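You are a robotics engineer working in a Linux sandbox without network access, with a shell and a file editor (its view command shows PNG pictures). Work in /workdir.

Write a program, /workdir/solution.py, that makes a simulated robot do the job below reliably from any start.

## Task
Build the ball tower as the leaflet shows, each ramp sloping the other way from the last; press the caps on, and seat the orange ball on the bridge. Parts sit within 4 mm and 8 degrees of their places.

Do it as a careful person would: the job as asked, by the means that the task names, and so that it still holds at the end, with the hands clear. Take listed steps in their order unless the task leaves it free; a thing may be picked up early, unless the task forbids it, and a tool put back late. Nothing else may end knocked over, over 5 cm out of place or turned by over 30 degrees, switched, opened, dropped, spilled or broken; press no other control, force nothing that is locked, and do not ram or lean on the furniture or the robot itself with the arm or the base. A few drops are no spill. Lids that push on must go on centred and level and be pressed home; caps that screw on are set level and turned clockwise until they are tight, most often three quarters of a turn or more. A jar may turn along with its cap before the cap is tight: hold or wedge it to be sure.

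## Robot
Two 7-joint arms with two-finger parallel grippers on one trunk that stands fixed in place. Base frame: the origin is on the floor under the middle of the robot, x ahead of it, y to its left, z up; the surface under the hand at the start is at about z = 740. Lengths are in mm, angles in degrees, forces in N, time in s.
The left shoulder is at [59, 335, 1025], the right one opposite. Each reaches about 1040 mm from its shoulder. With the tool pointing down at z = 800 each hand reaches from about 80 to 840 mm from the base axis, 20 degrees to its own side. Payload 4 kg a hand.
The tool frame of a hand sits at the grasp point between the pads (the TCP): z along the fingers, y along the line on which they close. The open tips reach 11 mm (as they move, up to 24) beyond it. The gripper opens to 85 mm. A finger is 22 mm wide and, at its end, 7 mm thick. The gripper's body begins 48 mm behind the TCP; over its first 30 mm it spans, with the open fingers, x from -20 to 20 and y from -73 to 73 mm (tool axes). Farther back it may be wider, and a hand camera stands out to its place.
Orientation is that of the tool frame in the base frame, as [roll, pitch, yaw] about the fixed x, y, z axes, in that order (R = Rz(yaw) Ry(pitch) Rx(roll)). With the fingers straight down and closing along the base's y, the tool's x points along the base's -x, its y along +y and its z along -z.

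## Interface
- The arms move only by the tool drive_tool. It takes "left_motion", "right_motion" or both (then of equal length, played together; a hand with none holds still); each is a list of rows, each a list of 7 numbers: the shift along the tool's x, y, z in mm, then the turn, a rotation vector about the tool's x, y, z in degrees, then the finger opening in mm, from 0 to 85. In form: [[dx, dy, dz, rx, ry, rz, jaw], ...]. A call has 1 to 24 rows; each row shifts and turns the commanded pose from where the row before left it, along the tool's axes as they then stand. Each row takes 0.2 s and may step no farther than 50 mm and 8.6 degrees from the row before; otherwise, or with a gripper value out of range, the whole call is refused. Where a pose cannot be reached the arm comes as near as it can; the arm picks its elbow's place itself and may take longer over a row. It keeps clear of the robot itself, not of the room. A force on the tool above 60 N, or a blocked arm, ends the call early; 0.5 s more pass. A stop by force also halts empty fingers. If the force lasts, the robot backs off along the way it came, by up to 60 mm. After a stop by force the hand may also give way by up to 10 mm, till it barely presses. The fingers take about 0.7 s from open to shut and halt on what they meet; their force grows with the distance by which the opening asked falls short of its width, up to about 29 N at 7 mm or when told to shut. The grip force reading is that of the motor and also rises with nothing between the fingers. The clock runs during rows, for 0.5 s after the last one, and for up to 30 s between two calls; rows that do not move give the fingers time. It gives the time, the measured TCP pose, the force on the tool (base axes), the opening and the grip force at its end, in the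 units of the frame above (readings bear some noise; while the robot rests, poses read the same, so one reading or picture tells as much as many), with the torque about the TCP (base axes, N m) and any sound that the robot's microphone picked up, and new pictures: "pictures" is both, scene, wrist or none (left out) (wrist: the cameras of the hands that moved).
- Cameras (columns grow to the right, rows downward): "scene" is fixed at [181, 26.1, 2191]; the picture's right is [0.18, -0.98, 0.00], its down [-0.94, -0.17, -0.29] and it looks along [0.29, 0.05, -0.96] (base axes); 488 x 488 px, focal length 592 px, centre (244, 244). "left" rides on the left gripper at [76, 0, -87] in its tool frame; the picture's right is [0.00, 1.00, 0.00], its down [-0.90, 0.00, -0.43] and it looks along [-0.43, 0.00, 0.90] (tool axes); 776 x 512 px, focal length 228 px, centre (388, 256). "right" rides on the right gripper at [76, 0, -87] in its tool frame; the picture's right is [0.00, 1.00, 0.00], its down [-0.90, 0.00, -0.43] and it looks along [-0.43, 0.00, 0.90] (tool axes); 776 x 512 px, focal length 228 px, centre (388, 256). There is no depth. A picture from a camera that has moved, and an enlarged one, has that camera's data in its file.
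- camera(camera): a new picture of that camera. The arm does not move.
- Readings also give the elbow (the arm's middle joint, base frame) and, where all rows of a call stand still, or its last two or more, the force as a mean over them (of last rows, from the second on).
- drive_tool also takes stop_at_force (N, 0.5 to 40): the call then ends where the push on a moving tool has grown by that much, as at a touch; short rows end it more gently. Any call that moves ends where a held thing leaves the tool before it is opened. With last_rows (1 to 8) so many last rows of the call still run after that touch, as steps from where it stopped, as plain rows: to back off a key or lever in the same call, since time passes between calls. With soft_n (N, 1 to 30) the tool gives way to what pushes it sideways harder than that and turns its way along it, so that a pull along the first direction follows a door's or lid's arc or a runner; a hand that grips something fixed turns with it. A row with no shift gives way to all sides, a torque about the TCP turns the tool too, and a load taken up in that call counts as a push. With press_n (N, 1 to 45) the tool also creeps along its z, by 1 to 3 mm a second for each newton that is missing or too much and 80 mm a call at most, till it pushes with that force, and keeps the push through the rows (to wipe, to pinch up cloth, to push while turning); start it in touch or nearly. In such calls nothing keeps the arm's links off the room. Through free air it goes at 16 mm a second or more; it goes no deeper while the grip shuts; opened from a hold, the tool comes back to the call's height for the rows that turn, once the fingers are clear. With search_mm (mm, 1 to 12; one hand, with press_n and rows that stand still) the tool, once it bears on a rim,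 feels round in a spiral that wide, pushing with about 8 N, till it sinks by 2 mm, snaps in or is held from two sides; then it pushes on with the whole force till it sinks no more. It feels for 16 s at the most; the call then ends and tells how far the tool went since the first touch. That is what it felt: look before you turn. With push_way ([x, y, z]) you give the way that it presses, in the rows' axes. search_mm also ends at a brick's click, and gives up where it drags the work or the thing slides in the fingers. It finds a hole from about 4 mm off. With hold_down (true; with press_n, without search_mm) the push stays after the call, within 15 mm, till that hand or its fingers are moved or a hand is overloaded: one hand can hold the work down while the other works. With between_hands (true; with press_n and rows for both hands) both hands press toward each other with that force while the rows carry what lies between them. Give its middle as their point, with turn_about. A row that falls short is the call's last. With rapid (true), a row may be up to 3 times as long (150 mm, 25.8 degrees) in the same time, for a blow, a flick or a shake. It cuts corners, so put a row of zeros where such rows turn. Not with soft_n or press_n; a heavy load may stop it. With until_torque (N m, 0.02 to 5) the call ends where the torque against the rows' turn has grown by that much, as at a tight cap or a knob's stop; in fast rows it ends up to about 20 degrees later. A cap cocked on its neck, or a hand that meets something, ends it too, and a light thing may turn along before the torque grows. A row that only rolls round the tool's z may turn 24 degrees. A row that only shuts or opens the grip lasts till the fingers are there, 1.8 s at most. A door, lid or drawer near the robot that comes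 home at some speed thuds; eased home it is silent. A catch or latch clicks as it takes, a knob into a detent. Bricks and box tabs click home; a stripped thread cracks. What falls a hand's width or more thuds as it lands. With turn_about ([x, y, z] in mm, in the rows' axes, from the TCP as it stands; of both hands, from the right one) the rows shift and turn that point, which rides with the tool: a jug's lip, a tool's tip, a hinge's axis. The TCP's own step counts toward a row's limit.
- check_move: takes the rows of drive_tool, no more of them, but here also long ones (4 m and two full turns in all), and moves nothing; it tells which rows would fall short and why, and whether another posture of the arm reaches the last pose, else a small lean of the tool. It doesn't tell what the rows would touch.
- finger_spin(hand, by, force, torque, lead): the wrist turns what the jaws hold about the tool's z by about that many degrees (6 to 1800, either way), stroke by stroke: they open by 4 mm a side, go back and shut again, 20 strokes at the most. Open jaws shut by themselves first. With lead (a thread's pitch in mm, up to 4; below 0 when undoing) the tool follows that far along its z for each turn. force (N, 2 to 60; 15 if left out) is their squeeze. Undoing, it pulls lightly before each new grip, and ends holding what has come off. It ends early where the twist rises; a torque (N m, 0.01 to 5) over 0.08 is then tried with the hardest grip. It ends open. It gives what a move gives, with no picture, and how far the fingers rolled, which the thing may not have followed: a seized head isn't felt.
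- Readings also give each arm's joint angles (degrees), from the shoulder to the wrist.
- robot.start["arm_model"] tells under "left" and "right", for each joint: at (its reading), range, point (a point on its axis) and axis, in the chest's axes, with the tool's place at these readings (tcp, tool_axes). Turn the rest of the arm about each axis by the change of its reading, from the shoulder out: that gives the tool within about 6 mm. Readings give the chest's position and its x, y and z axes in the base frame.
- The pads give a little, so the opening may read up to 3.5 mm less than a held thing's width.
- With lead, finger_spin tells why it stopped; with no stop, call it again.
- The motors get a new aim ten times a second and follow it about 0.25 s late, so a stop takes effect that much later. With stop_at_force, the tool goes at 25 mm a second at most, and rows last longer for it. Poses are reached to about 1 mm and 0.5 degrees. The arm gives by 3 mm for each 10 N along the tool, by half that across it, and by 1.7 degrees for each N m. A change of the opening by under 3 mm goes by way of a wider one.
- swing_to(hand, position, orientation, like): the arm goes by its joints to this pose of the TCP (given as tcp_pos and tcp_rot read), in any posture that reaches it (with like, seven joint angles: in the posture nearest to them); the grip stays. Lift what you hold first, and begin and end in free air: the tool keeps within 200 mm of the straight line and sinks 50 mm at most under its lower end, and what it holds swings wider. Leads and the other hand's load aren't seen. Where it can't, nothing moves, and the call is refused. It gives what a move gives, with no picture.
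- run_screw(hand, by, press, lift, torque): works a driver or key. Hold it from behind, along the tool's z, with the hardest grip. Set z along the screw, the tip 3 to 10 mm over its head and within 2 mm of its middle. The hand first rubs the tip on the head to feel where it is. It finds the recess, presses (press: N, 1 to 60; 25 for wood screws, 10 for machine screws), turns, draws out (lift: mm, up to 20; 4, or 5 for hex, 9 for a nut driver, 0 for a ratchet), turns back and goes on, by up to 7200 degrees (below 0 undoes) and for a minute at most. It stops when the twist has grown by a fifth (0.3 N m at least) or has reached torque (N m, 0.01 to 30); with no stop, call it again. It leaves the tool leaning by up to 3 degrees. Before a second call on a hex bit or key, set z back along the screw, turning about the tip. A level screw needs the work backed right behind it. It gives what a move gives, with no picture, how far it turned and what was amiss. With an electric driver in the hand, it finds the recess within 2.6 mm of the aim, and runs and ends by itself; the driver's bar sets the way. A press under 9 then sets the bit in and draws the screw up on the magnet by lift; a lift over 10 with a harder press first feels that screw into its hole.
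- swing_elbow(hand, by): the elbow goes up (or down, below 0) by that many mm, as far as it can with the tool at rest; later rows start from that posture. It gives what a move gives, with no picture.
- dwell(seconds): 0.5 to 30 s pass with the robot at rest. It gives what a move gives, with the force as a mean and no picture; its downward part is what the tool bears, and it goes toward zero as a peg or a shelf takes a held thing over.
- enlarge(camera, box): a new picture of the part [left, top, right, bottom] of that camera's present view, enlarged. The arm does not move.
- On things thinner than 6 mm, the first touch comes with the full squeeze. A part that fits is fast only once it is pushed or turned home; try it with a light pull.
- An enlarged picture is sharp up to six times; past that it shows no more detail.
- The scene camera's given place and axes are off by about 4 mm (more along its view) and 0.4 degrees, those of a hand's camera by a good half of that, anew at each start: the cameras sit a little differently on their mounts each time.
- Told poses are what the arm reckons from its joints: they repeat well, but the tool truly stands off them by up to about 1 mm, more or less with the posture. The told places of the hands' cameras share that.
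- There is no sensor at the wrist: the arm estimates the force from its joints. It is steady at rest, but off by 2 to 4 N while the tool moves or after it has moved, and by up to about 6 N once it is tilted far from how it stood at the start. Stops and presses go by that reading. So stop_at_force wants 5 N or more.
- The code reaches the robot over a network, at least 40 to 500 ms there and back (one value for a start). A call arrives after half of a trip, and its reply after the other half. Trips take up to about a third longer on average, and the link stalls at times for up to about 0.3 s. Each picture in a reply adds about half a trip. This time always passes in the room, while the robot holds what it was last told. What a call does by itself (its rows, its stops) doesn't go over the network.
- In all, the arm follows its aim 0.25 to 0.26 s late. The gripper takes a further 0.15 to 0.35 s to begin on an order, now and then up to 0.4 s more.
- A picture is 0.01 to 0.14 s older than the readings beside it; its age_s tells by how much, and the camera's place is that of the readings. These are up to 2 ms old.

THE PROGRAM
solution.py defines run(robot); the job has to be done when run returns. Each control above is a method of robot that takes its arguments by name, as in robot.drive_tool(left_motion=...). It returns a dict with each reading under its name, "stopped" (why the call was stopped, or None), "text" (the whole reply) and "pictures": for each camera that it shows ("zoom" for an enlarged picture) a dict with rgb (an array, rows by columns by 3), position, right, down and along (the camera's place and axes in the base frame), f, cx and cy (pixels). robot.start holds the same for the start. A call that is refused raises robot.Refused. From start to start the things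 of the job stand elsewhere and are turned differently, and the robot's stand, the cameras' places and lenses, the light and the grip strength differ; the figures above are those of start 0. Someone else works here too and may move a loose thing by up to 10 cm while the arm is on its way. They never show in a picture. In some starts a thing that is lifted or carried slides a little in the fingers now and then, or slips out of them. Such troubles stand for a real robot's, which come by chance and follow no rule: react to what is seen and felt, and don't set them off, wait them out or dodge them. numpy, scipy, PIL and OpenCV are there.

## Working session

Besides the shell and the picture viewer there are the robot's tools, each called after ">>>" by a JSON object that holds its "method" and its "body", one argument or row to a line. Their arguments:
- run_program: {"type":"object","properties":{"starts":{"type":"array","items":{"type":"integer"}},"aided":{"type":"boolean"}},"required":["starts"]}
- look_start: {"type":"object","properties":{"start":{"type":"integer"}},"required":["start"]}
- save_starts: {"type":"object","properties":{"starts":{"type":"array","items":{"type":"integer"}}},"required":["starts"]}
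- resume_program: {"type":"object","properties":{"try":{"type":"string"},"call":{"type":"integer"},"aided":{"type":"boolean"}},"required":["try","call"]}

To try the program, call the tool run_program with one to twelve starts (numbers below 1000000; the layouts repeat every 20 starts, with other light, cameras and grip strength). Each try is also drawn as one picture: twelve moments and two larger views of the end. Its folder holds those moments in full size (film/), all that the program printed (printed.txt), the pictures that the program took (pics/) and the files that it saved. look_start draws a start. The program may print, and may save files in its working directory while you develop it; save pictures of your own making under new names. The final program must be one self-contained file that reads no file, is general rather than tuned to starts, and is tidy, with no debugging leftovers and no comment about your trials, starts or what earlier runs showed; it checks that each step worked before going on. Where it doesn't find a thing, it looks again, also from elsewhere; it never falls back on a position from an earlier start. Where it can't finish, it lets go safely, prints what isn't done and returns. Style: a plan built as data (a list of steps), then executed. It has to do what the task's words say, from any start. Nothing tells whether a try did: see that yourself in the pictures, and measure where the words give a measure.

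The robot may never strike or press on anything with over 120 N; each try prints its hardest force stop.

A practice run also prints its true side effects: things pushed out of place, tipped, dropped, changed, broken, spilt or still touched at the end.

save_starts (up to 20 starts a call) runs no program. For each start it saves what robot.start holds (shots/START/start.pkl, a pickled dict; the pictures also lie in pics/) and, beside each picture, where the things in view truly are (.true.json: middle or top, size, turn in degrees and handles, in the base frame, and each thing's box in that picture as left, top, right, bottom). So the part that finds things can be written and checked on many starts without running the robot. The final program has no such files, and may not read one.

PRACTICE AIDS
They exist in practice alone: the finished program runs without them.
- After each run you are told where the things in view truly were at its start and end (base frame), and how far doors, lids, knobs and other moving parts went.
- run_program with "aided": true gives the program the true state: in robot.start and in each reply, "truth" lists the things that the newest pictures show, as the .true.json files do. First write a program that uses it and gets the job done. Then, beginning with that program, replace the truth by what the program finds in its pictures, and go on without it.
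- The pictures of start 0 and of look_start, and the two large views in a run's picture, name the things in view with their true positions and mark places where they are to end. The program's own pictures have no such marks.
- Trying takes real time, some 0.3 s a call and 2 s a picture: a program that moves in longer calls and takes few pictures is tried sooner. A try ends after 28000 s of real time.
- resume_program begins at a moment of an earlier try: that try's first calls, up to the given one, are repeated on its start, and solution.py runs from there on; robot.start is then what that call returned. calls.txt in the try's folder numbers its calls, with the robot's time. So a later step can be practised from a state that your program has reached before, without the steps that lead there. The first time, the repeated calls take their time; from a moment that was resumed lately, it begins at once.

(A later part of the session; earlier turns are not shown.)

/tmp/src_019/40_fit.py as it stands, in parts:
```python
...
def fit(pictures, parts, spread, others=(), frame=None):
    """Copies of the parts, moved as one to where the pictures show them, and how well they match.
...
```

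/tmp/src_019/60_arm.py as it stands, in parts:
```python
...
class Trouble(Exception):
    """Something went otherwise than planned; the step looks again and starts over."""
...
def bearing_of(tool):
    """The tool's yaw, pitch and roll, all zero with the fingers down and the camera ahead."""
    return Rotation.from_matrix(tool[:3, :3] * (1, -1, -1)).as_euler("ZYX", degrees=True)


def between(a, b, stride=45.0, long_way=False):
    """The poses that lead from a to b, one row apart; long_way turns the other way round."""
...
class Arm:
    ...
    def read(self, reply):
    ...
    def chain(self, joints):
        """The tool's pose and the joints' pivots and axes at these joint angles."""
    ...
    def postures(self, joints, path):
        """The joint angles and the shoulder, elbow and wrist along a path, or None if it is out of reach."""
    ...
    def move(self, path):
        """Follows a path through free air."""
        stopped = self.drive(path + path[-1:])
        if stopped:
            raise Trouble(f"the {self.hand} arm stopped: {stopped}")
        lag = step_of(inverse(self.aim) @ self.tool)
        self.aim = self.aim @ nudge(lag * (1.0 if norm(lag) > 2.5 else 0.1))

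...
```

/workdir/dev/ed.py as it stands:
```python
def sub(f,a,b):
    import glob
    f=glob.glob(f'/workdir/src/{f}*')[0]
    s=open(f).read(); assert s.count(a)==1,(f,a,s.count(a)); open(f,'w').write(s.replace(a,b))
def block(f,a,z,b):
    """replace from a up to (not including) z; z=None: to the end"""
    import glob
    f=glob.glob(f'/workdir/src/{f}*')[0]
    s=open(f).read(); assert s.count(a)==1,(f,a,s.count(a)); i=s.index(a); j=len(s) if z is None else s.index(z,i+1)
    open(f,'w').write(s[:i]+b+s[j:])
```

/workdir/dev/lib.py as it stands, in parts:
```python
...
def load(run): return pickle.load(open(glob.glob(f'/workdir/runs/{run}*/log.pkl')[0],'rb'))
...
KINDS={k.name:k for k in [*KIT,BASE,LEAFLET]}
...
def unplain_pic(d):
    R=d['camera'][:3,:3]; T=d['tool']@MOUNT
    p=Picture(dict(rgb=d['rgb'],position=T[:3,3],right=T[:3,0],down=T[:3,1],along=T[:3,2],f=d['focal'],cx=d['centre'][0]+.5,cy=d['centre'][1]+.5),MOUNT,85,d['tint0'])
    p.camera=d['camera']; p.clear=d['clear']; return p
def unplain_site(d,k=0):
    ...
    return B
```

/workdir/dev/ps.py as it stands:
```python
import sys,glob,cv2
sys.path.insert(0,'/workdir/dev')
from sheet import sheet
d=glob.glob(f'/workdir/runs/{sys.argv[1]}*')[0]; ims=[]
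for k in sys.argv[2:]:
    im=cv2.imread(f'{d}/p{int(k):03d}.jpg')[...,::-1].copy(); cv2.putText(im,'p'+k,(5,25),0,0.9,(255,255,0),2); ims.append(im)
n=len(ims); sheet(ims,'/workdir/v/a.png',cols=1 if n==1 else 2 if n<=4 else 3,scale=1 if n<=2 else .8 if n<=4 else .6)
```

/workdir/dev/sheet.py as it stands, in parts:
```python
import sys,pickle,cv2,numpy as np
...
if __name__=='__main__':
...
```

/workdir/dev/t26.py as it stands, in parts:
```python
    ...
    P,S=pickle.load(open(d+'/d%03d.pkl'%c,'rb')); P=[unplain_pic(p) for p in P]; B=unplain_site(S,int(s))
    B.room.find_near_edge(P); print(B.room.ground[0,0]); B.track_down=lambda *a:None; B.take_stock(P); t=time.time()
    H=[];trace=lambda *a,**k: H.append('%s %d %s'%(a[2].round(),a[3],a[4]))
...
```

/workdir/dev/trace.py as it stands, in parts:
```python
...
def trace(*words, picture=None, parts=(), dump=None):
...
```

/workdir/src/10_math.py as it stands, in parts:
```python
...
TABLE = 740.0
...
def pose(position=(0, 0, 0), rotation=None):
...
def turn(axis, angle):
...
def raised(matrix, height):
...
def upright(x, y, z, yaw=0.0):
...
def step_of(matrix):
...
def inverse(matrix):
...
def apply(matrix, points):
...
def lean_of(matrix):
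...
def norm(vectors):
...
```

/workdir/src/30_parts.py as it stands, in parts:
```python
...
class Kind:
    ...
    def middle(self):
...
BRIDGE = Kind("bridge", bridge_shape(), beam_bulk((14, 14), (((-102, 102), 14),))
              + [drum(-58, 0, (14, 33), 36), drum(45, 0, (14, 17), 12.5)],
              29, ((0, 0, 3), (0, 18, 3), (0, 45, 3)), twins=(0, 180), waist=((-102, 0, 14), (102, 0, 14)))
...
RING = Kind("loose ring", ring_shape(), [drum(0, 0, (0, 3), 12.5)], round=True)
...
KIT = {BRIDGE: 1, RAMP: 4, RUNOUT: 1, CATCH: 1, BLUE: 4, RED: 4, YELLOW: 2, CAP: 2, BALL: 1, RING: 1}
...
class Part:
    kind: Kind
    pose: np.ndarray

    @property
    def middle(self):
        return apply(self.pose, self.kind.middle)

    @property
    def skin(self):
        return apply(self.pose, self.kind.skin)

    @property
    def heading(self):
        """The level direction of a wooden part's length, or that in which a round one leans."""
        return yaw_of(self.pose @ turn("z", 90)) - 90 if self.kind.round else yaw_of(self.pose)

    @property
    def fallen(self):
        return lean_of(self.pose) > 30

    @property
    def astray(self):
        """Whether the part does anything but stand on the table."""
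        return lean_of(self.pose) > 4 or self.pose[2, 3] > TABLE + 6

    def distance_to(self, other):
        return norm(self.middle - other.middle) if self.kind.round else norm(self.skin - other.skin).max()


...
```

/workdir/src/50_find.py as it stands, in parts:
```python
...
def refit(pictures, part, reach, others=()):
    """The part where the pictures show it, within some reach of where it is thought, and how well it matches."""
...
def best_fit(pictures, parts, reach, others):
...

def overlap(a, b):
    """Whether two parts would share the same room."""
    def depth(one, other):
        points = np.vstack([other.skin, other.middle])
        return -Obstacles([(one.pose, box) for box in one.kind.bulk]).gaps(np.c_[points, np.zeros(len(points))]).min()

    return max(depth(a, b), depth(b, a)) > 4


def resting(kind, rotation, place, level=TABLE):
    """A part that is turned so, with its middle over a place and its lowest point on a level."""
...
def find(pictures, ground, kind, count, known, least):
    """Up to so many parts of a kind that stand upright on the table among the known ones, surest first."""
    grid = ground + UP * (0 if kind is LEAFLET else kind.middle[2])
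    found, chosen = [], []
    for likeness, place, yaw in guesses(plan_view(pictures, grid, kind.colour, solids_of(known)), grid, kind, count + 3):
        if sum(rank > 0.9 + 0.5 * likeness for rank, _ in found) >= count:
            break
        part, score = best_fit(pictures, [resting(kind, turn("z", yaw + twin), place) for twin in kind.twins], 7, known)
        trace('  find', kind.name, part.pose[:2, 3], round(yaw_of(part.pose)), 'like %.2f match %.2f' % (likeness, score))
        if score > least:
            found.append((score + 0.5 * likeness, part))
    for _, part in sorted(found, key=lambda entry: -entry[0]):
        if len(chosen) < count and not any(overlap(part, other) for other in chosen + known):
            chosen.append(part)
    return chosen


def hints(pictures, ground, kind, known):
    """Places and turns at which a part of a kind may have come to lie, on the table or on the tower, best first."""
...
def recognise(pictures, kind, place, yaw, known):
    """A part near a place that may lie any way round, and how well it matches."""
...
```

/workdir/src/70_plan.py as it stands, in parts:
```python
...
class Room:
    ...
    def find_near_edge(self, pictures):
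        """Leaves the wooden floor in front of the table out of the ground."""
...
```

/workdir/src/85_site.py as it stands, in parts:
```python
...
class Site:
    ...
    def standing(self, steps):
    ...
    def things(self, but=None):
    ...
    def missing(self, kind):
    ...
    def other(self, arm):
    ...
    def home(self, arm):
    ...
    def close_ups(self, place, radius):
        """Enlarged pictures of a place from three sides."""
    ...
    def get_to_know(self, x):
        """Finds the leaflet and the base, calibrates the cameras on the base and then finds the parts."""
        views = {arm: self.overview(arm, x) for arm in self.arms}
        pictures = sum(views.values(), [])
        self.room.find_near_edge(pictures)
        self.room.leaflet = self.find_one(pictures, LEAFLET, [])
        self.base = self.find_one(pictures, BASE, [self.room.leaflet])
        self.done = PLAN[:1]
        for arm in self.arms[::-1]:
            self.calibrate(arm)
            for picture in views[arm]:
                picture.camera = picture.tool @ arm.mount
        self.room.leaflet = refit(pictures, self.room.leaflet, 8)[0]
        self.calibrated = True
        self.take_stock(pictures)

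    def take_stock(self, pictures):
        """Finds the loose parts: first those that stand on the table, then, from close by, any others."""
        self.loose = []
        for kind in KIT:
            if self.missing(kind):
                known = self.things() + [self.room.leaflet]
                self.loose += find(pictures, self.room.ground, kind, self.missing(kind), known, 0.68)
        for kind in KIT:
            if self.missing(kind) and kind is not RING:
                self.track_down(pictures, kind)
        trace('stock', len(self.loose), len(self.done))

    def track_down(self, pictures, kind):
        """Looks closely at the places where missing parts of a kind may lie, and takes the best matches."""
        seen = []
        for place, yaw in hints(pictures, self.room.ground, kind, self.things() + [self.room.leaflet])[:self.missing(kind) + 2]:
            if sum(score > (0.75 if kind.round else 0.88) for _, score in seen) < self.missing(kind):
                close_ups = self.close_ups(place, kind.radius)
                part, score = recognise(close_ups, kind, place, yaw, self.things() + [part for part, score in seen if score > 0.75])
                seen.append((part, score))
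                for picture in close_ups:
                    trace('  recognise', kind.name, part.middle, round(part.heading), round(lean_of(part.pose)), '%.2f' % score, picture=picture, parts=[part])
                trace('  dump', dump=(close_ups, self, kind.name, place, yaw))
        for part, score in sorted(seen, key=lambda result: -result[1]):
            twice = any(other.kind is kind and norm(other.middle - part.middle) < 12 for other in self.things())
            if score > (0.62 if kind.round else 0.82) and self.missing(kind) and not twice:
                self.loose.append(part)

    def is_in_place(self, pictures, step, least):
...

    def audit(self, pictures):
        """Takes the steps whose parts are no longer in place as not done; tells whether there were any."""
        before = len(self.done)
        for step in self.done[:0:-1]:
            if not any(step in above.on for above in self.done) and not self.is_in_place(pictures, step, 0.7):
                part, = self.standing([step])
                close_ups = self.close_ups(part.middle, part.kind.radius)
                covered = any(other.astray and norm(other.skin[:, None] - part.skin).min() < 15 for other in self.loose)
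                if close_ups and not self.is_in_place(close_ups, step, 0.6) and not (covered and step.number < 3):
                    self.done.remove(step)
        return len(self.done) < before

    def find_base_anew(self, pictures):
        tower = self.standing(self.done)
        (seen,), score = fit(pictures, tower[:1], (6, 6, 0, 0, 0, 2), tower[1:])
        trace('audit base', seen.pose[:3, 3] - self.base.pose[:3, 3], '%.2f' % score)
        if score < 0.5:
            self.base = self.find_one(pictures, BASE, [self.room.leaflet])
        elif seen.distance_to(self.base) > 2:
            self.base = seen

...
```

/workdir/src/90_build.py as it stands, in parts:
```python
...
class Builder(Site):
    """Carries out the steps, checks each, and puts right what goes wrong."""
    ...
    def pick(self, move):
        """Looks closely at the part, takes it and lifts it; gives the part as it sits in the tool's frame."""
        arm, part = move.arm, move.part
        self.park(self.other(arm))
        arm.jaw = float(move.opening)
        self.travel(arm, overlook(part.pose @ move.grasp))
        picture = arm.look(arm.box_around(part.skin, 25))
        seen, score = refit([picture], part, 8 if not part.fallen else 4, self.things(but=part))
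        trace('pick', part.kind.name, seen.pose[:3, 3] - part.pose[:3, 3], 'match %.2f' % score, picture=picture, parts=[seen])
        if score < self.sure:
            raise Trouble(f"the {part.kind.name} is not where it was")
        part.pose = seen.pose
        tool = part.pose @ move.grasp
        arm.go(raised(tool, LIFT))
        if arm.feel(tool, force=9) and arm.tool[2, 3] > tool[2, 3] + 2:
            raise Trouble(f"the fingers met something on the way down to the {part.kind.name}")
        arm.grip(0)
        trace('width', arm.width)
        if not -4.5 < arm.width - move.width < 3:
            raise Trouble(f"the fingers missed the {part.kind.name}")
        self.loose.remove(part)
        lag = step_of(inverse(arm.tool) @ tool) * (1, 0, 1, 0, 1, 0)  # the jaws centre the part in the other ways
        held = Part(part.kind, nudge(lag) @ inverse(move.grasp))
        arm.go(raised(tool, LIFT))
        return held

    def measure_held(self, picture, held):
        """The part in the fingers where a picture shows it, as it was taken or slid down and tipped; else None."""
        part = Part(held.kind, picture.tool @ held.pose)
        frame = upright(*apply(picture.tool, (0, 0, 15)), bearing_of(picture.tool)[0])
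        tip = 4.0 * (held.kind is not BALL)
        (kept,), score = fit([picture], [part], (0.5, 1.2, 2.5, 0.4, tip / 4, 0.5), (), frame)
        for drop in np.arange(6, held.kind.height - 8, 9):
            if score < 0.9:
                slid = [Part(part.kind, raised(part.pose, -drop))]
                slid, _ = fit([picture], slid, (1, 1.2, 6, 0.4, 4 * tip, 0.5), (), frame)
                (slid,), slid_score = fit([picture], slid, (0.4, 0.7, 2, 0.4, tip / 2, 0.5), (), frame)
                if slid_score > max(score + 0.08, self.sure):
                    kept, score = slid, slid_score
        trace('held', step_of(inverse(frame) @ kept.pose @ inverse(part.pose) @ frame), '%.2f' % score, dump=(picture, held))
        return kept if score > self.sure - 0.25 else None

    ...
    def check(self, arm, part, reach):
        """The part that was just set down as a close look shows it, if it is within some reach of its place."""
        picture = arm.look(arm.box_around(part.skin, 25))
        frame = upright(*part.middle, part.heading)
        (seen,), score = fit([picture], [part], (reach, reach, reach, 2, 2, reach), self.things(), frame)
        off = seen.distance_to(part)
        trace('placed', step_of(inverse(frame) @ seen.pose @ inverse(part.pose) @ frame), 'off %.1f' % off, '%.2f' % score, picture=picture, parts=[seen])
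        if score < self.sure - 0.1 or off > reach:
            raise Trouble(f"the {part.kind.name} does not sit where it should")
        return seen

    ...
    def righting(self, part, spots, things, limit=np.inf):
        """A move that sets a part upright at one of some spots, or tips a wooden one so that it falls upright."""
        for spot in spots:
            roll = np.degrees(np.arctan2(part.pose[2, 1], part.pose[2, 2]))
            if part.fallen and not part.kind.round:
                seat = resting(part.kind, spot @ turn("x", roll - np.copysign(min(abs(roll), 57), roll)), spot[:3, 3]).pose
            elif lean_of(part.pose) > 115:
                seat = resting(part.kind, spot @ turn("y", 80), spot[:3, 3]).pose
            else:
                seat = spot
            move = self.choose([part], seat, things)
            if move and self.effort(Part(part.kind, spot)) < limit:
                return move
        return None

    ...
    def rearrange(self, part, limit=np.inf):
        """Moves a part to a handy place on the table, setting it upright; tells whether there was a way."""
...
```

View /workdir/v/a.png

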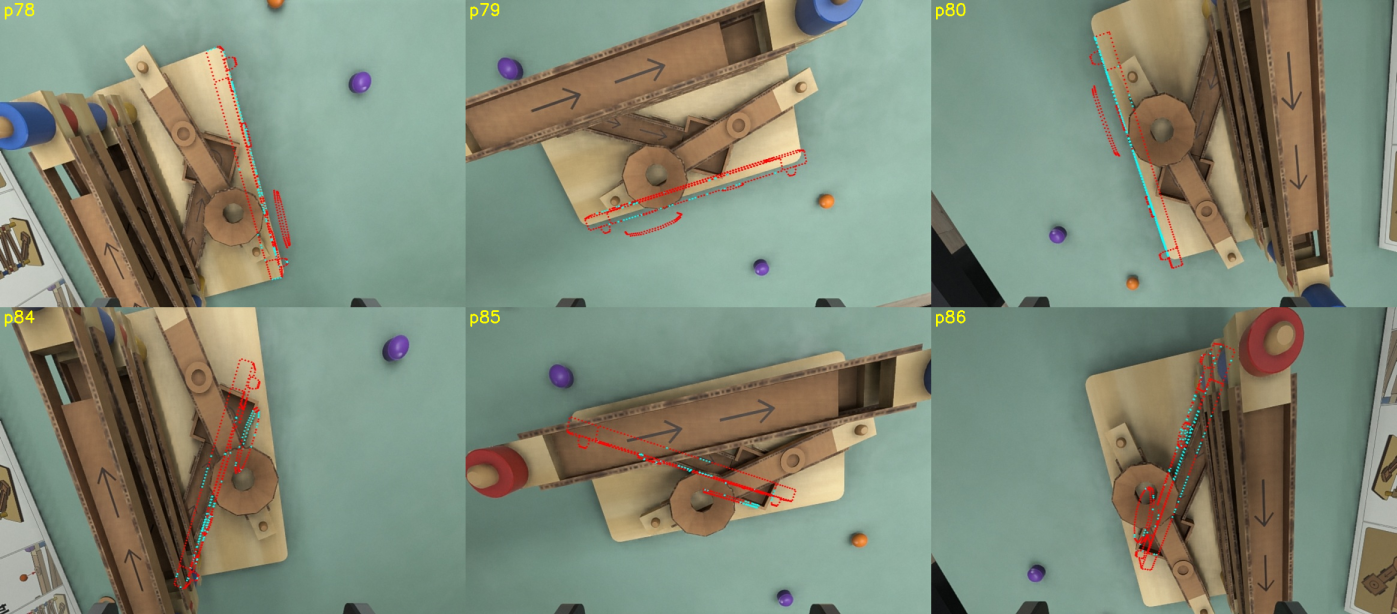

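```bash
cd /workdir; cat > /tmp/t.py <<'E'
exec(open('/workdir/dev/lib.py').read())
P,S,name,place,yaw=pickle.load(open('/workdir/runs/021_start171/d448.pkl','rb')); P=[unplain_pic(p) for p in P]; B=unplain_site(S,171)
for pl,y in (((570,155,805),279),((570,155,790),282)):
    t=time.time(); part,sc=recognise(P,BRIDGE,np.array(pl,float),y,B.things()); print(part.middle,part.heading,lean_of(part.pose),sc,time.time()-t)
for a in B.arms: a.aim=a.tool=B.home(a); a.joints=a.postures(a.joints,between(a.chain(a.joints)[0],B.home(a),20))[-1][0] if a.postures(a.joints,between(a.chain(a.joints)[0],B.home(a),20)) else a.joints
def fake(move):
    print('   MOVE',move.arm.hand,'%.1f'%move.cost,'w%.0f'%move.width,bearing_of(move.part.pose@move.grasp).round(),bearing_of(move.goal@move.grasp).round(),move.goal[:3,3].round(),round(lean_of(move.goal)),flush=True)
B.loose.append(part); B.shift_to=fake; print(B.rearrange(part))
E
python3 /tmp/t.py; grep -n "TROUBLE\|DROP\|hint\|recognise\|audit\|stock\|STEP\|placed\|held\|pick\|down" runs/021_start173/trace.txt | cut -c1-170 | sed -n '25,75p'
```

```text
[571.77 153.98 794.68] -78.25924073463565 0.30064213055739514 0.922982730320598 29.528908014297485
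[571.77 153.98 794.68] -78.26130432807136 0.2894438190854804 0.9223770255640148 29.166953086853027
False
102: 311 c110 STEP 3 yellow pillar right [ 697.2 -345.6] cost 3.4 [15. -0. -0.] [14.8  0.  -0. ] 39.0 39.0 
103: 317 c112 pick yellow pillar [-0.3 -0.1 -0.4] match 1.00 [p17]
105: 331 c119 held [-0.2  0.2  0.6  0.2  0.5  0. ] 0.94 
107: 335 c120 down [ 0.1 -0.4 -0.5 -0.  -0.1  0.3] [ 0.4 -0.8  1.8] 22.4 
108: 340 c124 placed [-0.6 -0.1 -0.6  0.1 -0.4  0. ] off 0.8 0.99 [p19]
109: 346 c124 STEP 4 ramp right [ 582.  -436.9] cost 4.0 [-91.3  -0.   -0. ] [29.8 -0.   0. ] 38.0 45.0 
110: 354 c126 pick ramp [-0.6 -0.6 -0.5] match 0.94 [p20]
112: 370 c133 held [ 0.3  0.1 -0.3 -0.  -0.4 -0.2] 0.85 
114: 376 c134 down [-0.5  0.2 -0.3  0.1  0.2 -0.3] [-2.3 -1.5  3.7] 28.8 
115: 382 c138 placed [-0.4  0.  -0.5 -0.6  0.   0.1] off 0.9 0.93 [p22]
116: 386 c138 STEP 5 blue pillar right [ 625.4 -217.8] cost 1.4 [15. -0. -0.] [14.8  0.  -0. ] 39.0 39.0 
117: 390 c140 pick blue pillar [-0.8 -0.7 -0.8] match 0.98 [p23]
119: 405 c147 held [-0.   0.1 -0.3 -0.   0.1 -0. ] 0.96 
121: 410 c148 down [-0.3  0.5  0.8  0.1 -0.2  0.1] [-1.6  0.5  0.6] 22.8 
122: 416 c152 placed [ 0.1 -0.4 -1.2  0.1 -0.4  0. ] off 1.2 0.98 [p25]
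123: 419 c152 STEP 5 red pillar right [ 656.8 -450.3] cost 3.2 [15. -0. -0.] [29.8  0.  -0. ] 28.0 28.0 
124: 424 c154 pick red pillar [-0.7 -0.4 -0.6] match 0.99 [p26]
126: 438 c161 held [ 0.   0.1 -0.5  0.   0.4 -0. ] 0.97 
128: 444 c162 down [-0.2  0.2  0.3  0.  -0.   0.2] [-1.9 -1.8  2.5] 22.8 
129: 449 c166 placed [-0.   0.  -1.1  0.1 -0.3  0. ] off 1.1 0.98 [p28]
130: 452 c166 STEP 6 ramp left [573.3 252.9] cost 4.4 [-81.  -0.  -0.] [29.8 -0.   0. ] 38.0 45.0 
131: 461 c169 pick ramp [-0.9 -0.2 -0.2] match 0.95 [p29]
133: 470 c175 DROP ramp [556.7 217.5 838. ] 4 24 
134: 476 c181 TROUBLE harness drop 
136: 505 c198 audit base [ 0.1 -0.6 -0. ] 0.85 
160: 515 c198   hint ramp [504. 270. 755.] 90.0 0.68 
161: 515 c198   hint ramp [ 420. -129.  775.] 210.0 0.63 
162: 515 c198   hint ramp [501. 195. 755.] 90.0 0.55 
163: 515 c198   hint ramp [402. -12. 800.] 30.0 0.48 
164: 555 c206   recognise ramp [503.9 267.9 758.1] 89 1 0.00 [p30]
165: 555 c206   recognise ramp [503.9 267.9 758.1] 89 1 0.00 [p31]
166: 555 c206   recognise ramp [503.9 267.9 758.1] 89 1 0.00 [p32]
168: 598 c213   recognise ramp [ 407.1 -125.3  784.2] -155 103 0.00 [p33]
169: 598 c213   recognise ramp [ 407.1 -125.3  784.2] -155 103 0.00 [p34]
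170: 598 c213   recognise ramp [ 407.1 -125.3  784.2] -155 103 0.00 [p35]
172: 646 c220   recognise ramp [501.3 203.  741.3] 88 173 0.00 [p36]
173: 646 c220   recognise ramp [501.3 203.  741.3] 88 173 0.00 [p37]
174: 646 c220   recognise ramp [501.3 203.  741.3] 88 173 0.00 [p38]
176: 646 c220 stock 13 8 
177: 646 c220 audit 5 red pillar 0.63 [-0.4  0.1 -0.9 -0.   0.   0. ] 
178: 672 c227 audit 5 red pillar 0.99 [ 0.4  0.4 -0.7  0.   0.2  0. ] 
179: 672 c227 audit 5 blue pillar 0.84 [-0.6 -0.1 -0.3 -0.  -0.   0. ] 
180: 672 c227 audit 2 run-out 0.73 [-0.  -1.2  0.  -0.1  0.1  0.6] 
181: 672 c227 audit 2 catch pad 0.81 [-1.3  0.9  1.7  0.3  0.2  0.6] 
188: 676 c227 STEP 6 ramp left [556.4 220.5] cost 4.1 [-64.8   0.   -0. ] [29.8 -0.   0. ] 38.0 45.0 
189: 686 c231 pick ramp [ 0.1  0.3 -0.1] match 0.72 [p45]
191: 703 c238 held [-0.1  1.2  2.2  0.  -0.1 -0.2] 0.65 
193: 709 c239 down [ 0.1  0.7 -1.  -0.2  0.7  0.1] [-1.2  0.9  2. ] 28.8 
194: 714 c243 placed [ 0.7 -2.   4.1 -0.4  2.2  0.7] off 9.8 0.95 [p47]
195: 714 c243 TROUBLE the ramp does not sit where it should 
197: 743 c260 audit base [-0.1 -0.5 -0. ] 0.83 
```

```bash
cd /workdir; for f in runs/01[2-9]*/trace.txt runs/02*/trace.txt; do grep -H -B4 -A1 "! drive_tool.*\(left the\|slipp\|leaves\|lost\|no longer\)" $f | cut -c1-210 | sed 's/runs\///; s/\/trace.txt//' ; done | head -90
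```

```text
013_start140- 256 c114 placed [ 0.1 -0.1 -2.  -0.1 -0.4  0. ] 0.96 [p14]
013_start140- 257 c114 STEP 4 ramp left [549.2 454.8] cost 1.3 [-88.7   0.   -0. ] [-89.8   0.   -0. ] 45.0 45.0 
013_start140- 266 c117 pick ramp [ 0.5  0.3 -0.2] match 0.95 [p15]
013_start140- 273 c121 width 29.2 
013_start140: 279 c123   ! drive_tool stopped in row 8 (left hand): the held thing left the tool; the commanded pose is now the measured one None 
013_start140- 279 c123 Traceback (most recent call last):
014_start147- 686 c241 placed [ 0.5  0.3 -1.   0.5 -0.1  0. ] 0.93 [p40]
014_start147- 686 c241 STEP 8 ramp right [ 390.7 -365.8] cost 3.0 [53.3 -0.   0. ] [-43.1   0.   -0. ] 45.0 45.0 
014_start147- 691 c243 pick ramp [ 0.8  1.7 -0.2] match 0.91 [p41]
014_start147- 699 c247 width 29.3 
014_start147: 704 c249   ! drive_tool stopped in row 7 (right hand): the held thing left the tool; the commanded pose is now the measured one None 
014_start147- 704 c249 TROUBLE the right arm stopped: stopped in row 7 (right hand): the held thing left the tool; the commanded pose is now the measured one 
015_start142- 377 c138 placed [-0.3  0.6 -0.5 -0.  -0.3  0. ] off 0.8 0.96 [p21]
015_start142- 378 c138 STEP 6 ramp right [ 512.5 -275.8] cost 1.2 [87.3 -0.   0. ] [-2.4  0.  -0. ] 45.0 45.0 
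015_start142- 385 c141 pick ramp [-0.5 -0.1  0.3] match 0.96 [p22]
015_start142- 390 c145 width 28.8 
015_start142: 393 c147   ! drive_tool stopped in row 1 (right hand): the held thing left the tool; the commanded  None 
015_start142- 394 c149 TROUBLE the right arm stopped: stopped in row 1 (right hand): the held thing left the tool; the commanded pose is now the measured one 
016_start152- 295 c80 placed [-0.4 -0.1 -1.5 -0.   0.3  0. ] off 1.5 0.98 [p9]
016_start152- 297 c80 STEP 3 yellow pillar right [ 885.7 -110.9] cost 4.6 [ 45. -45.   0.] [ 94.5 -45.   -0. ] 32.0 39.0 
016_start152- 302 c82 pick yellow pillar [-0.9  0.6 -0.1] match 0.99 [p10]
016_start152- 309 c86 width 22.8 
016_start152: 312 c88   ! drive_tool stopped in row 1 (right hand): the held thing left the tool; the commanded  None 
016_start152- 314 c90 TROUBLE the right arm stopped: stopped in row 1 (right hand): the held thing left the tool; the commanded pose is now the measured one 
018_start155- 195 c36 effort ball [491.1 190.8 749.2] 1.2757247855213916 
018_start155- 195 c36 STEP 2 catch pad right [ 851.  -332.1] cost 4.6 [ 30.8 -30.   -0. ] [-35.3 -30.    0. ] 72.0 72.0 
018_start155- 221 c39 pick catch pad [ 0.  -1.8  0.2] match 0.94 [p1]
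018_start155- 228 c43 width 56.0 
018_start155: 230 c44   ! drive_tool stopped in row 4 (right hand): the held thing left the tool; the commanded  None e 
018_start155- 230 c44 TROUBLE the right arm stopped: stopped in row 4 (right hand): the held thing left the tool; the commanded pose is now the measured one 
018_start159- 776 c270 placed [-0.8  0.  -2.2 -0.   0.1  0. ] off 2.3 1.00 [p47]
018_start159- 777 c270 STEP 11 red pillar right [ 572.8 -264.1] cost 3.1 [ 60. -15.  -0.] [ 60.3 -15.    0. ] 39.0 39.0 
018_start159- 782 c272 pick red pillar [-0.1 -0.9 -0.1] match 0.97 [p48]
018_start159- 789 c276 width 22.8 
018_start159: 795 c278   ! drive_tool stopped in row 15 (right hand): the held thing left the tool; the commanded thud e 
018_start159- 797 c280 TROUBLE the right arm stopped: stopped in row 15 (right hand): the held thing left the tool; the commanded pose is now the measured one 
018_start167- 627 c210 placed [-0.8 -1.1  0.1 -0.9 -0.1 -0.2] off 2.0 0.94 [p35]
018_start167- 631 c210 STEP 9 blue pillar right [ 817.3 -264.8] cost 1.9 [ 15. -15.  -0.] [ 31.6 -15.   -0. ] 39.0 39.0 
018_start167- 643 c213 pick blue pillar [ 1.7 -1.2 -0.4] match 1.00 [p36]
018_start167- 650 c217 width 22.8 
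018_start167: 659 c219   ! drive_tool stopped in row 22 (right hand): the held thing left the tool; the commanded thud e 
018_start167- 662 c221 TROUBLE the right arm stopped: stopped in row 22 (right hand): the held thing left the tool; the commanded pose is now the measured one 
020_start163-1436 c528 view [p115]
020_start163-1436 c528 view [p116]
020_start163-1441 c528 STEP 0 blue pillar right [ 515.1 -108.2] cost 15.1 [ 58.3 -30.    0. ] [-90.4 -30.    0.8] 56.0 56.0 
020_start163-1451 c530 pick blue pillar [-0.1 -0.2  2. ] match 0.90 [p117]
020_start163:1462 c533   ! drive_tool stopped in row 1 (right hand): the held thing left the tool; the commanded  None e 
020_start163-1469 c534 width 43.2 
021_start172- 114 c35 DROPS [6, 15, 18, 20] 
021_start172- 114 c35 STEP 2 catch pad left [637.4   2.5] cost 4.8 [-71.2   0.   -0. ] [77.5  0.  -0. ] 61.0 72.0 
021_start172- 130 c37 pick catch pad [ 0.2 -0.4 -0.3] match 1.00 [p1]
021_start172- 138 c41 width 56.0 
021_start172: 146 c43   ! drive_tool stopped in row 21 (left hand): the held thing left the tool; the commanded  None e 
021_start172- 148 c45 TROUBLE the left arm stopped: stopped in row 21 (left hand): the held thing left the tool; the commanded pose is now the measured one 
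```

```bash
cd /workdir; cat > /tmp/t.py <<'E'
import glob,re,collections,numpy as np
S=collections.defaultdict(list)
for f in sorted(glob.glob('/workdir/runs/01[5-9]*/trace.txt')+glob.glob('/workdir/runs/02*/trace.txt')):
    T=open(f).read().split('stock')[0]
    for m in re.finditer(r'find ([a-z -]+) \[.*?\] \S+ like (\S+) match (\S+)',T):
        if float(m[3])>0.55: S[m[1]].append(float(m[3]))
for k,v in S.items(): print(k,len(v),np.sort(v)[:14],np.median(v))
E
python3 /tmp/t.py; sed -n 137,159p runs/021_start173/trace.txt | grep ramp; python3 dev/ps.py 021_start173 30 31 32 45 46 47
```

```text
leaflet 52 [0.61 0.62 0.68 0.68 0.69 0.69 0.7  0.71 0.71 0.72 0.72 0.72 0.73 0.73] 0.77
base 39 [0.56 0.57 0.57 0.58 0.59 0.62 0.64 0.65 0.66 0.66 0.67 0.67 0.67 0.68] 0.71
bridge 43 [0.57 0.57 0.57 0.59 0.72 0.75 0.77 0.77 0.78 0.81 0.82 0.82 0.82 0.82] 0.83
ramp 170 [0.56 0.56 0.56 0.56 0.57 0.57 0.57 0.57 0.57 0.58 0.58 0.58 0.58 0.59] 0.82
run-out 39 [0.74 0.77 0.78 0.78 0.79 0.79 0.8  0.81 0.81 0.82 0.82 0.82 0.83 0.84] 0.86
catch pad 39 [0.84 0.85 0.86 0.86 0.88 0.88 0.88 0.88 0.88 0.89 0.9  0.9  0.9  0.91] 0.92
blue pillar 156 [0.68 0.7  0.73 0.77 0.79 0.8  0.81 0.82 0.84 0.85 0.85 0.86 0.87 0.87] 0.91
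red pillar 156 [0.68 0.73 0.75 0.75 0.77 0.77 0.78 0.78 0.78 0.8  0.8  0.8  0.8  0.8 ] 0.88
yellow pillar 78 [0.65 0.7  0.7  0.73 0.74 0.74 0.75 0.75 0.75 0.75 0.76 0.77 0.77 0.77] 0.89
cap 78 [0.68 0.73 0.79 0.8  0.8  0.8  0.81 0.81 0.82 0.84 0.85 0.85 0.86 0.86] 0.92
ball 39 [0.77 0.84 0.9  0.91 0.93 0.95 0.96 0.97 0.97 0.97 0.97 0.97 0.98 0.98] 1.0
loose ring 39 [0.73 0.86 0.89 0.89 0.89 0.91 0.93 0.93 0.94 0.95 0.95 0.96 0.96 0.96] 0.97
 508 c198   find ramp [ 447.8 -464.5] 107 like 0.85 match 0.84 
 509 c198   find ramp [503.8 267.5] 88 like 0.80 match 0.70 
 509 c198   find ramp [556.4 220.5] -65 like 0.76 match 0.77 
 510 c198   find ramp [580.6 169.8] -65 like 0.68 match 0.52 
 511 c198   find ramp [ 429.1 -408.9] 108 like 0.68 match 0.46 
 511 c198   find ramp [505.1 329.3] 89 like 0.64 match 0.44 
```

View /workdir/v/a.png

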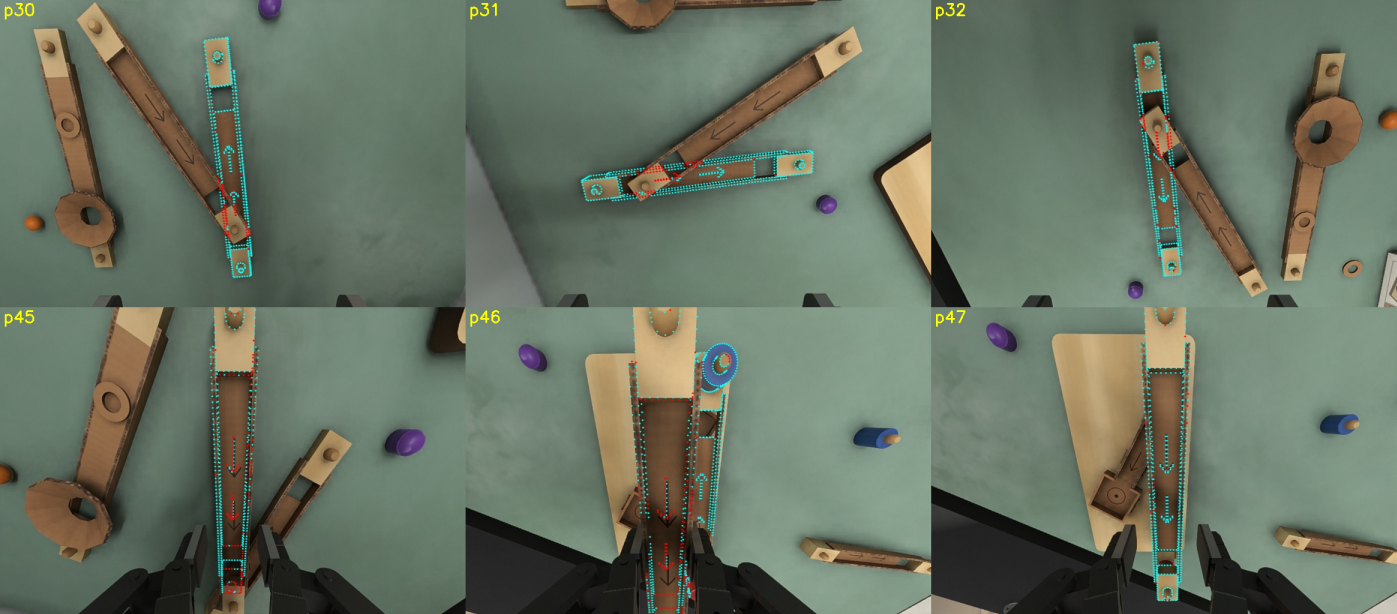

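```bash
cd /workdir; cat > /tmp/e.py <<'E'
exec(open('/workdir/dev/ed.py').read())
sub('50','''def overlap(a, b):''','''def flat_or_propped(pictures, part, score, others):
    """A wooden part that matches poorly as it lies flat may have one end up on something."""
    if score < 0.86 and part.kind.waist and not part.astray:
        slope = np.degrees(9 / part.kind.radius)
        guesses = [Part(part.kind, raised(part.pose, 9) @ turn("y", pitch)) for pitch in (-slope, slope)]
        propped, better = refit(pictures, best_fit(pictures, guesses, 8, others)[0], 3, others)
        trace('  propped?', part.kind.name, '%.2f %.2f %.1f %.1f' % (score, better, lean_of(propped.pose), propped.pose[2, 3]))
        if better > score + 0.04 and propped.astray:
            return propped, better
    return part, score


def overlap(a, b):''')
sub('50','''        trace('  find', kind.name''','''        if score > least - 0.1:
            part, score = flat_or_propped(pictures, part, score, known)
        trace('  find', kind.name''')
sub('90','''        trace('pick', part.kind.name''','''        seen, score = flat_or_propped([picture], seen, score, self.things(but=part))
        trace('pick', part.kind.name''')
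sub('30','return lean_of(self.pose) > 4 or self.pose[2, 3] > TABLE + 6','return lean_of(self.pose) > 3 or self.pose[2, 3] > TABLE + 5')
E
python3 /tmp/e.py
cat > dev/t28.py <<'E'
exec(open('/workdir/dev/lib.py').read())
for d in sorted(sum((glob.glob(f'/workdir/runs/{r}*') for r in sys.argv[1:]),[])):
    for c in [int(x) for x in re.findall(r' c(\d+) dump',open(d+'/trace.txt').read())][:3]:
        P,S=pickle.load(open(d+'/d%03d.pkl'%c,'rb')); P=[unplain_pic(p) for p in P]; B=unplain_site(S,int(d[-3:]))
        B.room.find_near_edge(P); B.track_down=lambda *a:None; H=[]
        trace=lambda *a,**k: H.append(a[1][:4]+' '+a[2]) if 'propped' in a[0] else None
        t=time.time(); B.take_stock(P)
        print(d[-12:],c,'%ds'%(time.time()-t),'astray',[(p.kind.name,p.middle.round(),round(lean_of(p.pose))) for p in B.loose if p.astray],'missing',[k.name for k in KIT if B.missing(k)],'|',' ; '.join(H),flush=True)
E
python3 dev/t28.py 021 > /tmp/a.txt & python3 dev/t28.py 020 > /tmp/b.txt; wait; cat /tmp/a.txt /tmp/b.txt | cut -c1-330
```

```text
021_start171 125 22s astray [] missing [] | brid 0.83 0.83 0.9 739.9 ; ramp 0.85 0.85 0.8 740.3 ; ramp 0.79 0.77 0.9 740.4 ; ramp 0.75 0.73 1.5 740.3 ; run- 0.86 0.85 3.7 740.3
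021_start171 362 5s astray [] missing [] | brid 0.84 0.85 1.0 739.6
021_start171 426 5s astray [] missing ['bridge'] | 
021_start172 62 61s astray [] missing ['catch pad'] | brid 0.82 0.82 0.4 740.5 ; ramp 0.72 0.75 0.3 740.3 ; ramp 0.79 0.83 0.9 739.7 ; ramp 0.79 0.80 1.3 740.0 ; ramp 0.85 0.86 2.0 738.2
021_start172 101 28s astray [] missing ['catch pad', 'yellow pillar'] | brid 0.83 0.84 2.8 740.4 ; ramp 0.85 0.85 2.3 740.3 ; ramp 0.83 0.83 0.2 739.4 ; ramp 0.85 0.86 1.4 738.0
021_start172 146 27s astray [] missing ['catch pad'] | brid 0.84 0.85 0.7 740.6 ; ramp 0.85 0.85 0.3 740.3 ; ramp 0.82 0.82 0.4 740.1 ; ramp 0.84 0.84 1.8 738.3
021_start173 80 27s astray [] missing [] | brid 0.74 0.74 3.1 739.6 ; ramp 0.73 0.73 1.1 738.3 ; ramp 0.71 0.75 0.7 738.3 ; ramp 0.79 0.82 4.1 739.1 ; ramp 0.82 0.82 2.3 738.2 ; run- 0.81 0.83 1.9 737.0
021_start173 198 27s astray [('ramp', array([556., 222., 765.]), 6)] missing ['ramp'] | brid 0.72 0.72 3.2 739.8 ; ramp 0.84 0.85 2.3 738.7 ; ramp 0.70 0.70 8.2 738.9 ; ramp 0.77 0.83 6.2 746.2
021_start173 260 20s astray [] missing ['ramp'] | brid 0.78 0.78 1.1 739.7 ; ramp 0.85 0.85 0.8 739.0 ; ramp 0.80 0.79 1.2 739.4
021_start174 83 26s astray [] missing [] | brid 0.84 0.84 0.3 738.5 ; ramp 0.84 0.84 0.8 738.4 ; ramp 0.77 0.79 1.0 739.1
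021_start174 212 13s astray [] missing ['blue pillar'] | brid 0.85 0.85 0.3 738.6 ; ramp 0.82 0.82 0.8 738.2
021_start174 294 15s astray [] missing [] | brid 0.83 0.84 0.3 738.3 ; ramp 0.84 0.84 0.8 737.8
021_start177 89 25s astray [] missing ['run-out'] | brid 0.84 0.84 0.2 740.7 ; ramp 0.72 0.75 1.6 738.6 ; ramp 0.85 0.86 0.7 738.8
021_start177 216 18s astray [] missing [] | brid 0.85 0.85 0.4 740.9 ; ramp 0.79 0.83 1.7 739.8
021_start177 247 17s astray [] missing [] | brid 0.82 0.83 1.0 741.0 ; ramp 0.82 0.81 0.2 739.7
021_start178 141 23s astray [] missing [] | brid 0.81 0.83 1.4 741.3 ; ramp 0.75 0.75 0.1 741.0 ; ramp 0.77 0.78 1.3 740.5 ; ramp 0.76 0.75 2.3 740.6 ; ramp 0.83 0.84 2.5 739.7
021_start178 259 16s astray [] missing ['ramp'] | brid 0.81 0.82 0.9 741.3 ; ramp 0.77 0.77 1.3 740.9
021_start178 416 3s astray [] missing ['cap'] | 
020_start162 132 17s astray [] missing ['ramp'] | brid 0.77 0.77 1.0 740.0 ; brid 0.59 0.62 3.6 746.4 ; ramp 0.67 0.70 1.9 739.3 ; ramp 0.77 0.79 2.1 739.5
020_start162 206 13s astray [] missing ['ramp', 'blue pillar'] | brid 0.76 0.77 1.5 739.8 ; ramp 0.79 0.80 2.0 739.6
020_start162 313 48s astray [] missing ['ramp', 'blue pillar'] | brid 0.75 0.76 1.4 740.1 ; ramp 0.77 0.77 2.2 740.0
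020_start163 110 22s astray [] missing ['yellow pillar'] | brid 0.77 0.78 1.2 740.6 ; ramp 0.73 0.82 1.5 740.8 ; ramp 0.78 0.78 0.4 740.7 ; ramp 0.85 0.85 0.4 741.2 ; ramp 0.85 0.84 2.8 740.7
020_start163 220 23s astray [] missing ['red pillar'] | brid 0.77 0.78 1.2 740.7 ; ramp 0.71 0.72 0.9 741.1 ; ramp 0.77 0.76 0.4 740.7 ; ramp 0.83 0.83 3.0 739.9
020_start163 246 22s astray [] missing ['red pillar'] | brid 0.81 0.81 4.3 740.1 ; ramp 0.86 0.86 2.0 741.1 ; ramp 0.79 0.81 2.0 740.1
020_start166 241 11s astray [] missing ['red pillar'] | brid 0.85 0.85 0.2 739.8
020_start166 294 13s astray [] missing ['ramp', 'red pillar'] | brid 0.85 0.85 0.1 740.1
020_start166 328 13s astray [] missing ['ramp', 'red pillar'] | brid 0.84 0.86 1.4 739.8
020_start168 118 22s astray [] missing ['ramp', 'yellow pillar'] | brid 0.83 0.83 0.1 740.4 ; ramp 0.67 0.76 2.0 740.2 ; ramp 0.81 0.81 0.9 740.3 ; ramp 0.84 0.84 2.0 740.4
020_start168 196 24s astray [] missing ['yellow pillar'] | brid 0.83 0.84 0.7 740.9 ; ramp 0.81 0.81 1.3 739.8 ; ramp 0.84 0.84 0.6 740.0 ; ramp 0.85 0.84 2.0 740.9
020_start168 264 27s astray [] missing ['ramp'] | brid 0.83 0.82 0.3 739.9 ; ramp 0.69 0.72 1.2 739.1 ; ramp 0.81 0.82 1.2 740.1
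020_start169 159 20s astray [] missing [] | ramp 0.78 0.79 0.6 739.1 ; ramp 0.84 0.84 0.4 739.7
020_start169 205 17s astray [] missing [] | ramp 0.78 0.78 0.8 739.7 ; ramp 0.84 0.84 0.6 740.3
020_start169 252 18s astray [] missing ['red pillar'] | ramp 0.78 0.78 0.5 739.3 ; ramp 0.83 0.84 0.4 739.8
020_start170 126 24s astray [] missing ['yellow pillar'] | brid 0.82 0.82 0.4 740.4 ; ramp 0.84 0.83 1.7 739.9 ; ramp 0.85 0.83 2.1 740.0 ; ramp 0.84 0.80 3.5 740.5 ; ramp 0.84 0.84 1.7 740.5 ; ramp 0.59 0.57 7.2 748.0
020_start170 150 24s astray [] missing ['yellow pillar'] | brid 0.84 0.85 0.8 740.3 ; ramp 0.85 0.85 1.5 740.8 ; ramp 0.83 0.83 0.8 740.3 ; ramp 0.82 0.81 0.7 739.7 ; ramp 0.85 0.81 0.5 740.1
020_start170 173 22s astray [] missing ['yellow pillar'] | brid 0.84 0.84 0.3 740.5 ; ramp 0.82 0.82 0.5 740.1 ; ramp 0.84 0.84 2.2 740.5 ; ramp 0.82 0.82 1.6 740.3 ; ramp 0.62 0.66 10.7 751.1
```

```bash
cd /workdir; cat > /tmp/e.py <<'E'
exec(open('/workdir/dev/ed.py').read())
sub('30','return lean_of(self.pose) > 3 or self.pose[2, 3] > TABLE + 5','return lean_of(self.pose) > 5 or self.pose[2, 3] > TABLE + 4')
sub('50','if better > score + 0.04 and propped.astray:','if better > score + 0.04 and propped.pose[2, 3] > TABLE + 4:')
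sub('30','''    pose: np.ndarray

''','''    pose: np.ndarray
    doubtful: bool = False

''')
sub('85','''        self.take_stock(pictures)

    def take_stock''','''        self.take_stock(pictures, KIT)

    def take_stock''')
block('85','    def take_stock(self','            if sum(score > (0.75','''    def take_stock(self, pictures, kinds, doubts=()):
        """Finds the missing parts of some kinds: first those that stand on the table, then any others.

        Doubts are parts as they were last seen, where only a close look will do.
        """
        for kind in filter(self.missing, kinds):
            found = find(pictures, self.room.ground, kind, self.missing(kind), self.things() + [self.room.leaflet], 0.68)
            self.loose += [part for part in found if not any(is_same(part, doubt) for doubt in doubts)]
        for kind in filter(self.missing, kinds):
            if kind is not RING:
                places = [(doubt.middle, doubt.heading) for doubt in doubts if doubt.kind is kind]
                places += hints(pictures, self.room.ground, kind, self.things() + [self.room.leaflet])[:self.missing(kind) + 2]
                self.track_down(kind, places)
        trace('stock', len(self.loose), len(self.done))

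    def track_down(self, kind, places):
        """Looks closely at places where missing parts of a kind may lie, and takes the best matches."""
        seen = []
        for place, yaw in places:
''')
sub('85','''            twice = any(other.kind is kind and norm(other.middle - part.middle) < 12 for other in self.things())
            if score > (0.62 if kind.round else 0.82) and self.missing(kind) and not twice:''',
'''            twice = any(is_same(part, other) for other in self.things())
            if score > (0.62 if kind.round else 0.82) and self.missing(kind) and not twice:''')
sub('50','''def overlap(a, b):''','''def is_same(a, b):
    return a.kind is b.kind and norm(a.middle - b.middle) < 12


def overlap(a, b):''')
block('85','    def audit(self','    def find_base_anew','''    def audit(self, pictures):
        """Takes a step as not done where its part is not seen in place and turns up elsewhere."""
        for step in self.done[:0:-1]:
            if any(step in above.on for above in self.done) or self.is_in_place(pictures, step, 0.7):
                continue
            part, = self.standing([step])
            if not self.is_in_place(self.close_ups(part.middle, part.kind.radius), step, 0.6):
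                done, missing = list(self.done), self.missing(step.kind)
                self.done.remove(step)
                self.take_stock(pictures, [step.kind], [part])
                if self.missing(step.kind) > missing:
                    self.done = done

''')
sub('85','''        self.take_stock(pictures)
        if self.audit(pictures):
            self.take_stock(pictures)
''','''        doubts, self.loose = [part for part in self.loose if part.astray or part.doubtful], []
        self.take_stock(pictures, KIT, doubts)
        self.audit(pictures)
''')
sub('90','''            raise Trouble(f"the {part.kind.name} is not where it was")
''','''            part.doubtful = True
            raise Trouble(f"the {part.kind.name} is not where it was")
''')
sub('90','''            raise Trouble(f"the {part.kind.name} does not sit where it should")
''','''            self.loose.append(Part(part.kind, seen.pose, doubtful=True))
            raise Trouble(f"the {part.kind.name} does not sit where it should")
''')
sub('90','''            elif lean_of(part.pose) > 115:
                seat = resting(part.kind, spot @ turn("y", 80), spot[:3, 3]).pose
''','')
E
python3 /tmp/e.py
sed -i 's/B.track_down=lambda \*a:None; B.take_stock(P)/B.track_down=lambda *a:None; B.loose=[]; B.take_stock(P,KIT)/' dev/t26.py; sed -i 's/B.take_stock(P)/B.loose=[]; B.take_stock(P,KIT)/' dev/t28.py
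cat > /tmp/t.py <<'E'
exec(open('/workdir/dev/lib.py').read())
p,h=pickle.load(open('/workdir/runs/021_start173/d238.pkl','rb')); picture=unplain_pic(p); held=Part(KINDS[h[0]],h[1])
part = Part(held.kind, picture.tool @ held.pose)
frame = upright(*apply(picture.tool, (0, 0, 15)), bearing_of(picture.tool)[0])
for sp in ((6,2,6,1,12,2),(8,2,8,8,12,3)):
    q,s=fit([picture],[part],sp,(),frame); q,s2=fit([picture],q,np.array(sp)/3,(),frame)
    print(s,s2,step_of(inverse(frame) @ q[0].pose @ inverse(part.pose) @ frame))
E
python3 /tmp/t.py; grep -n "recognise cap\|dump" runs/021_start178/trace.txt | tail -12
```

```text
0.6559139784946236 0.6559139784946236 [-0.64  1.03  4.23 -0.13  0.73 -0.23]
0.7771260997067448 0.8958990536277602 [-1.31  0.01 11.36 -0.56  5.1   0.37]
81: 463 c141 dump 
164: 781 c259 dump 
190: 843 c266   dump 
263:1237 c416 dump 
271:1278 c423   recognise cap [437.1 190.1 756.4] -164 28 0.93 [p74]
272:1278 c423   recognise cap [437.1 190.1 756.4] -164 28 0.93 [p75]
273:1278 c423   recognise cap [437.1 190.1 756.4] -164 28 0.93 [p76]
274:1278 c423   dump 
313:1544 c487 dump 
349:1739 c537 dump 
390:1924 c587 dump 
409:1971 c607 dump 
```

```bash
cd /workdir; cat > /tmp/e.py <<'E'
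exec(open('/workdir/dev/ed.py').read())
sub('90','for drop in np.arange(6, held.kind.height - 8, 9):','for drop in np.arange(-7, held.kind.height - 6, 10):')
sub('90','''as it was taken or slid down and tipped; else None."""''','''as it was taken or slid and tipped; else None."""''')
E
python3 /tmp/e.py; cat > /tmp/t.py <<'E'
exec(open('/workdir/dev/lib.py').read())
DEBUG=True
class X: sure=0.75
for d in sorted(glob.glob('/workdir/runs/01[6-9]*')+glob.glob('/workdir/runs/02*')):
    for m in re.finditer(r' c(\d+) held \[(.*?)\] (\S+)',open(d+'/trace.txt').read()):
        v=np.array(m[2].split(),float)
        if float(m[3])<0.8 or abs(v[2])>3:
            try: p,h=pickle.load(open(d+'/d%03d.pkl'%int(m[1]),'rb'))
            except Exception: continue
            print(d[-12:],m[1],h[0],v,m[3],end=' -> '); Builder.measure_held(X,unplain_pic(p),Part(KINDS[h[0]],h[1]))
E
python3 /tmp/t.py & python3 dev/t24.py 021 178 423; wait
```

```text
016_start152 361 cap [ 0.  -0.1 -1.4 -0.   0.9 -0. ] 0.42 -> held [-0.02  1.95 -0.04  0.03  0.07  0.  ] 1.00
016_start154 380 cap [ 0.1  0.   0.6 -0.  -0.3 -0. ] 0.73 -> held [ 0.05  0.03  0.48 -0.   -0.17 -0.  ] 0.89
016_start156 340 ball [ 0.   0.  -1.6 -0.  -0.  -0. ] 0.30 -> held [ 0.08 -1.78 -0.7  -0.01 -0.    0.  ] 1.00
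016_start156 468 cap [ 0.2 -0.1  1.8  0.   0.4  0. ] 0.67 -> held [ 0.29 -0.13  1.67  0.    0.2   0.02] 0.66
016_start157 234 red pillar [-0.1  0.1 -0.7 -0.  -0.3 -0. ] 0.75 -> held [-0.03  0.05 -0.52 -0.02 -0.12 -0.  ] 0.87
016_start157 316 bridge [ 0.1 -0.2 -3.5  0.   0.8  0.1] 0.80 -> held [ 0.08 -0.23 -3.42  0.04  0.8   0.07] 0.79
016_start157 330 cap [-0.   0.  -1.4  0.  -0.5  0. ] 0.76 -> held [ 0.18 -0.03 -0.22  0.01 -0.   -0.  ] 0.94
016_start159 443 ball [-10.3   0.7 -18.    0.1   6.1  -0. ] 0.68 -> held [-0.02  1.47 -0.15  0.01  0.    0.  ] 1.00
178 423 cap [441. 191. 750.] 12 149 0.96 18
   MOVE right 11.5 w21 [12.  0. -0.] [135. -59.   1.] [422.  96. 756.] 90 6sTraceback (most recent call last):
  File "/tmp/t.py", line 5, in <module>
    for m in re.finditer(r' c(\d+) held \[(.*?)\] (\S+)',open(d+'/trace.txt').read()):
                                                         ~~~~^^^^^^^^^^^^^^^^
FileNotFoundError: [Errno 2] No such file or directory: '/workdir/runs/017_start159/trace.txt'
```

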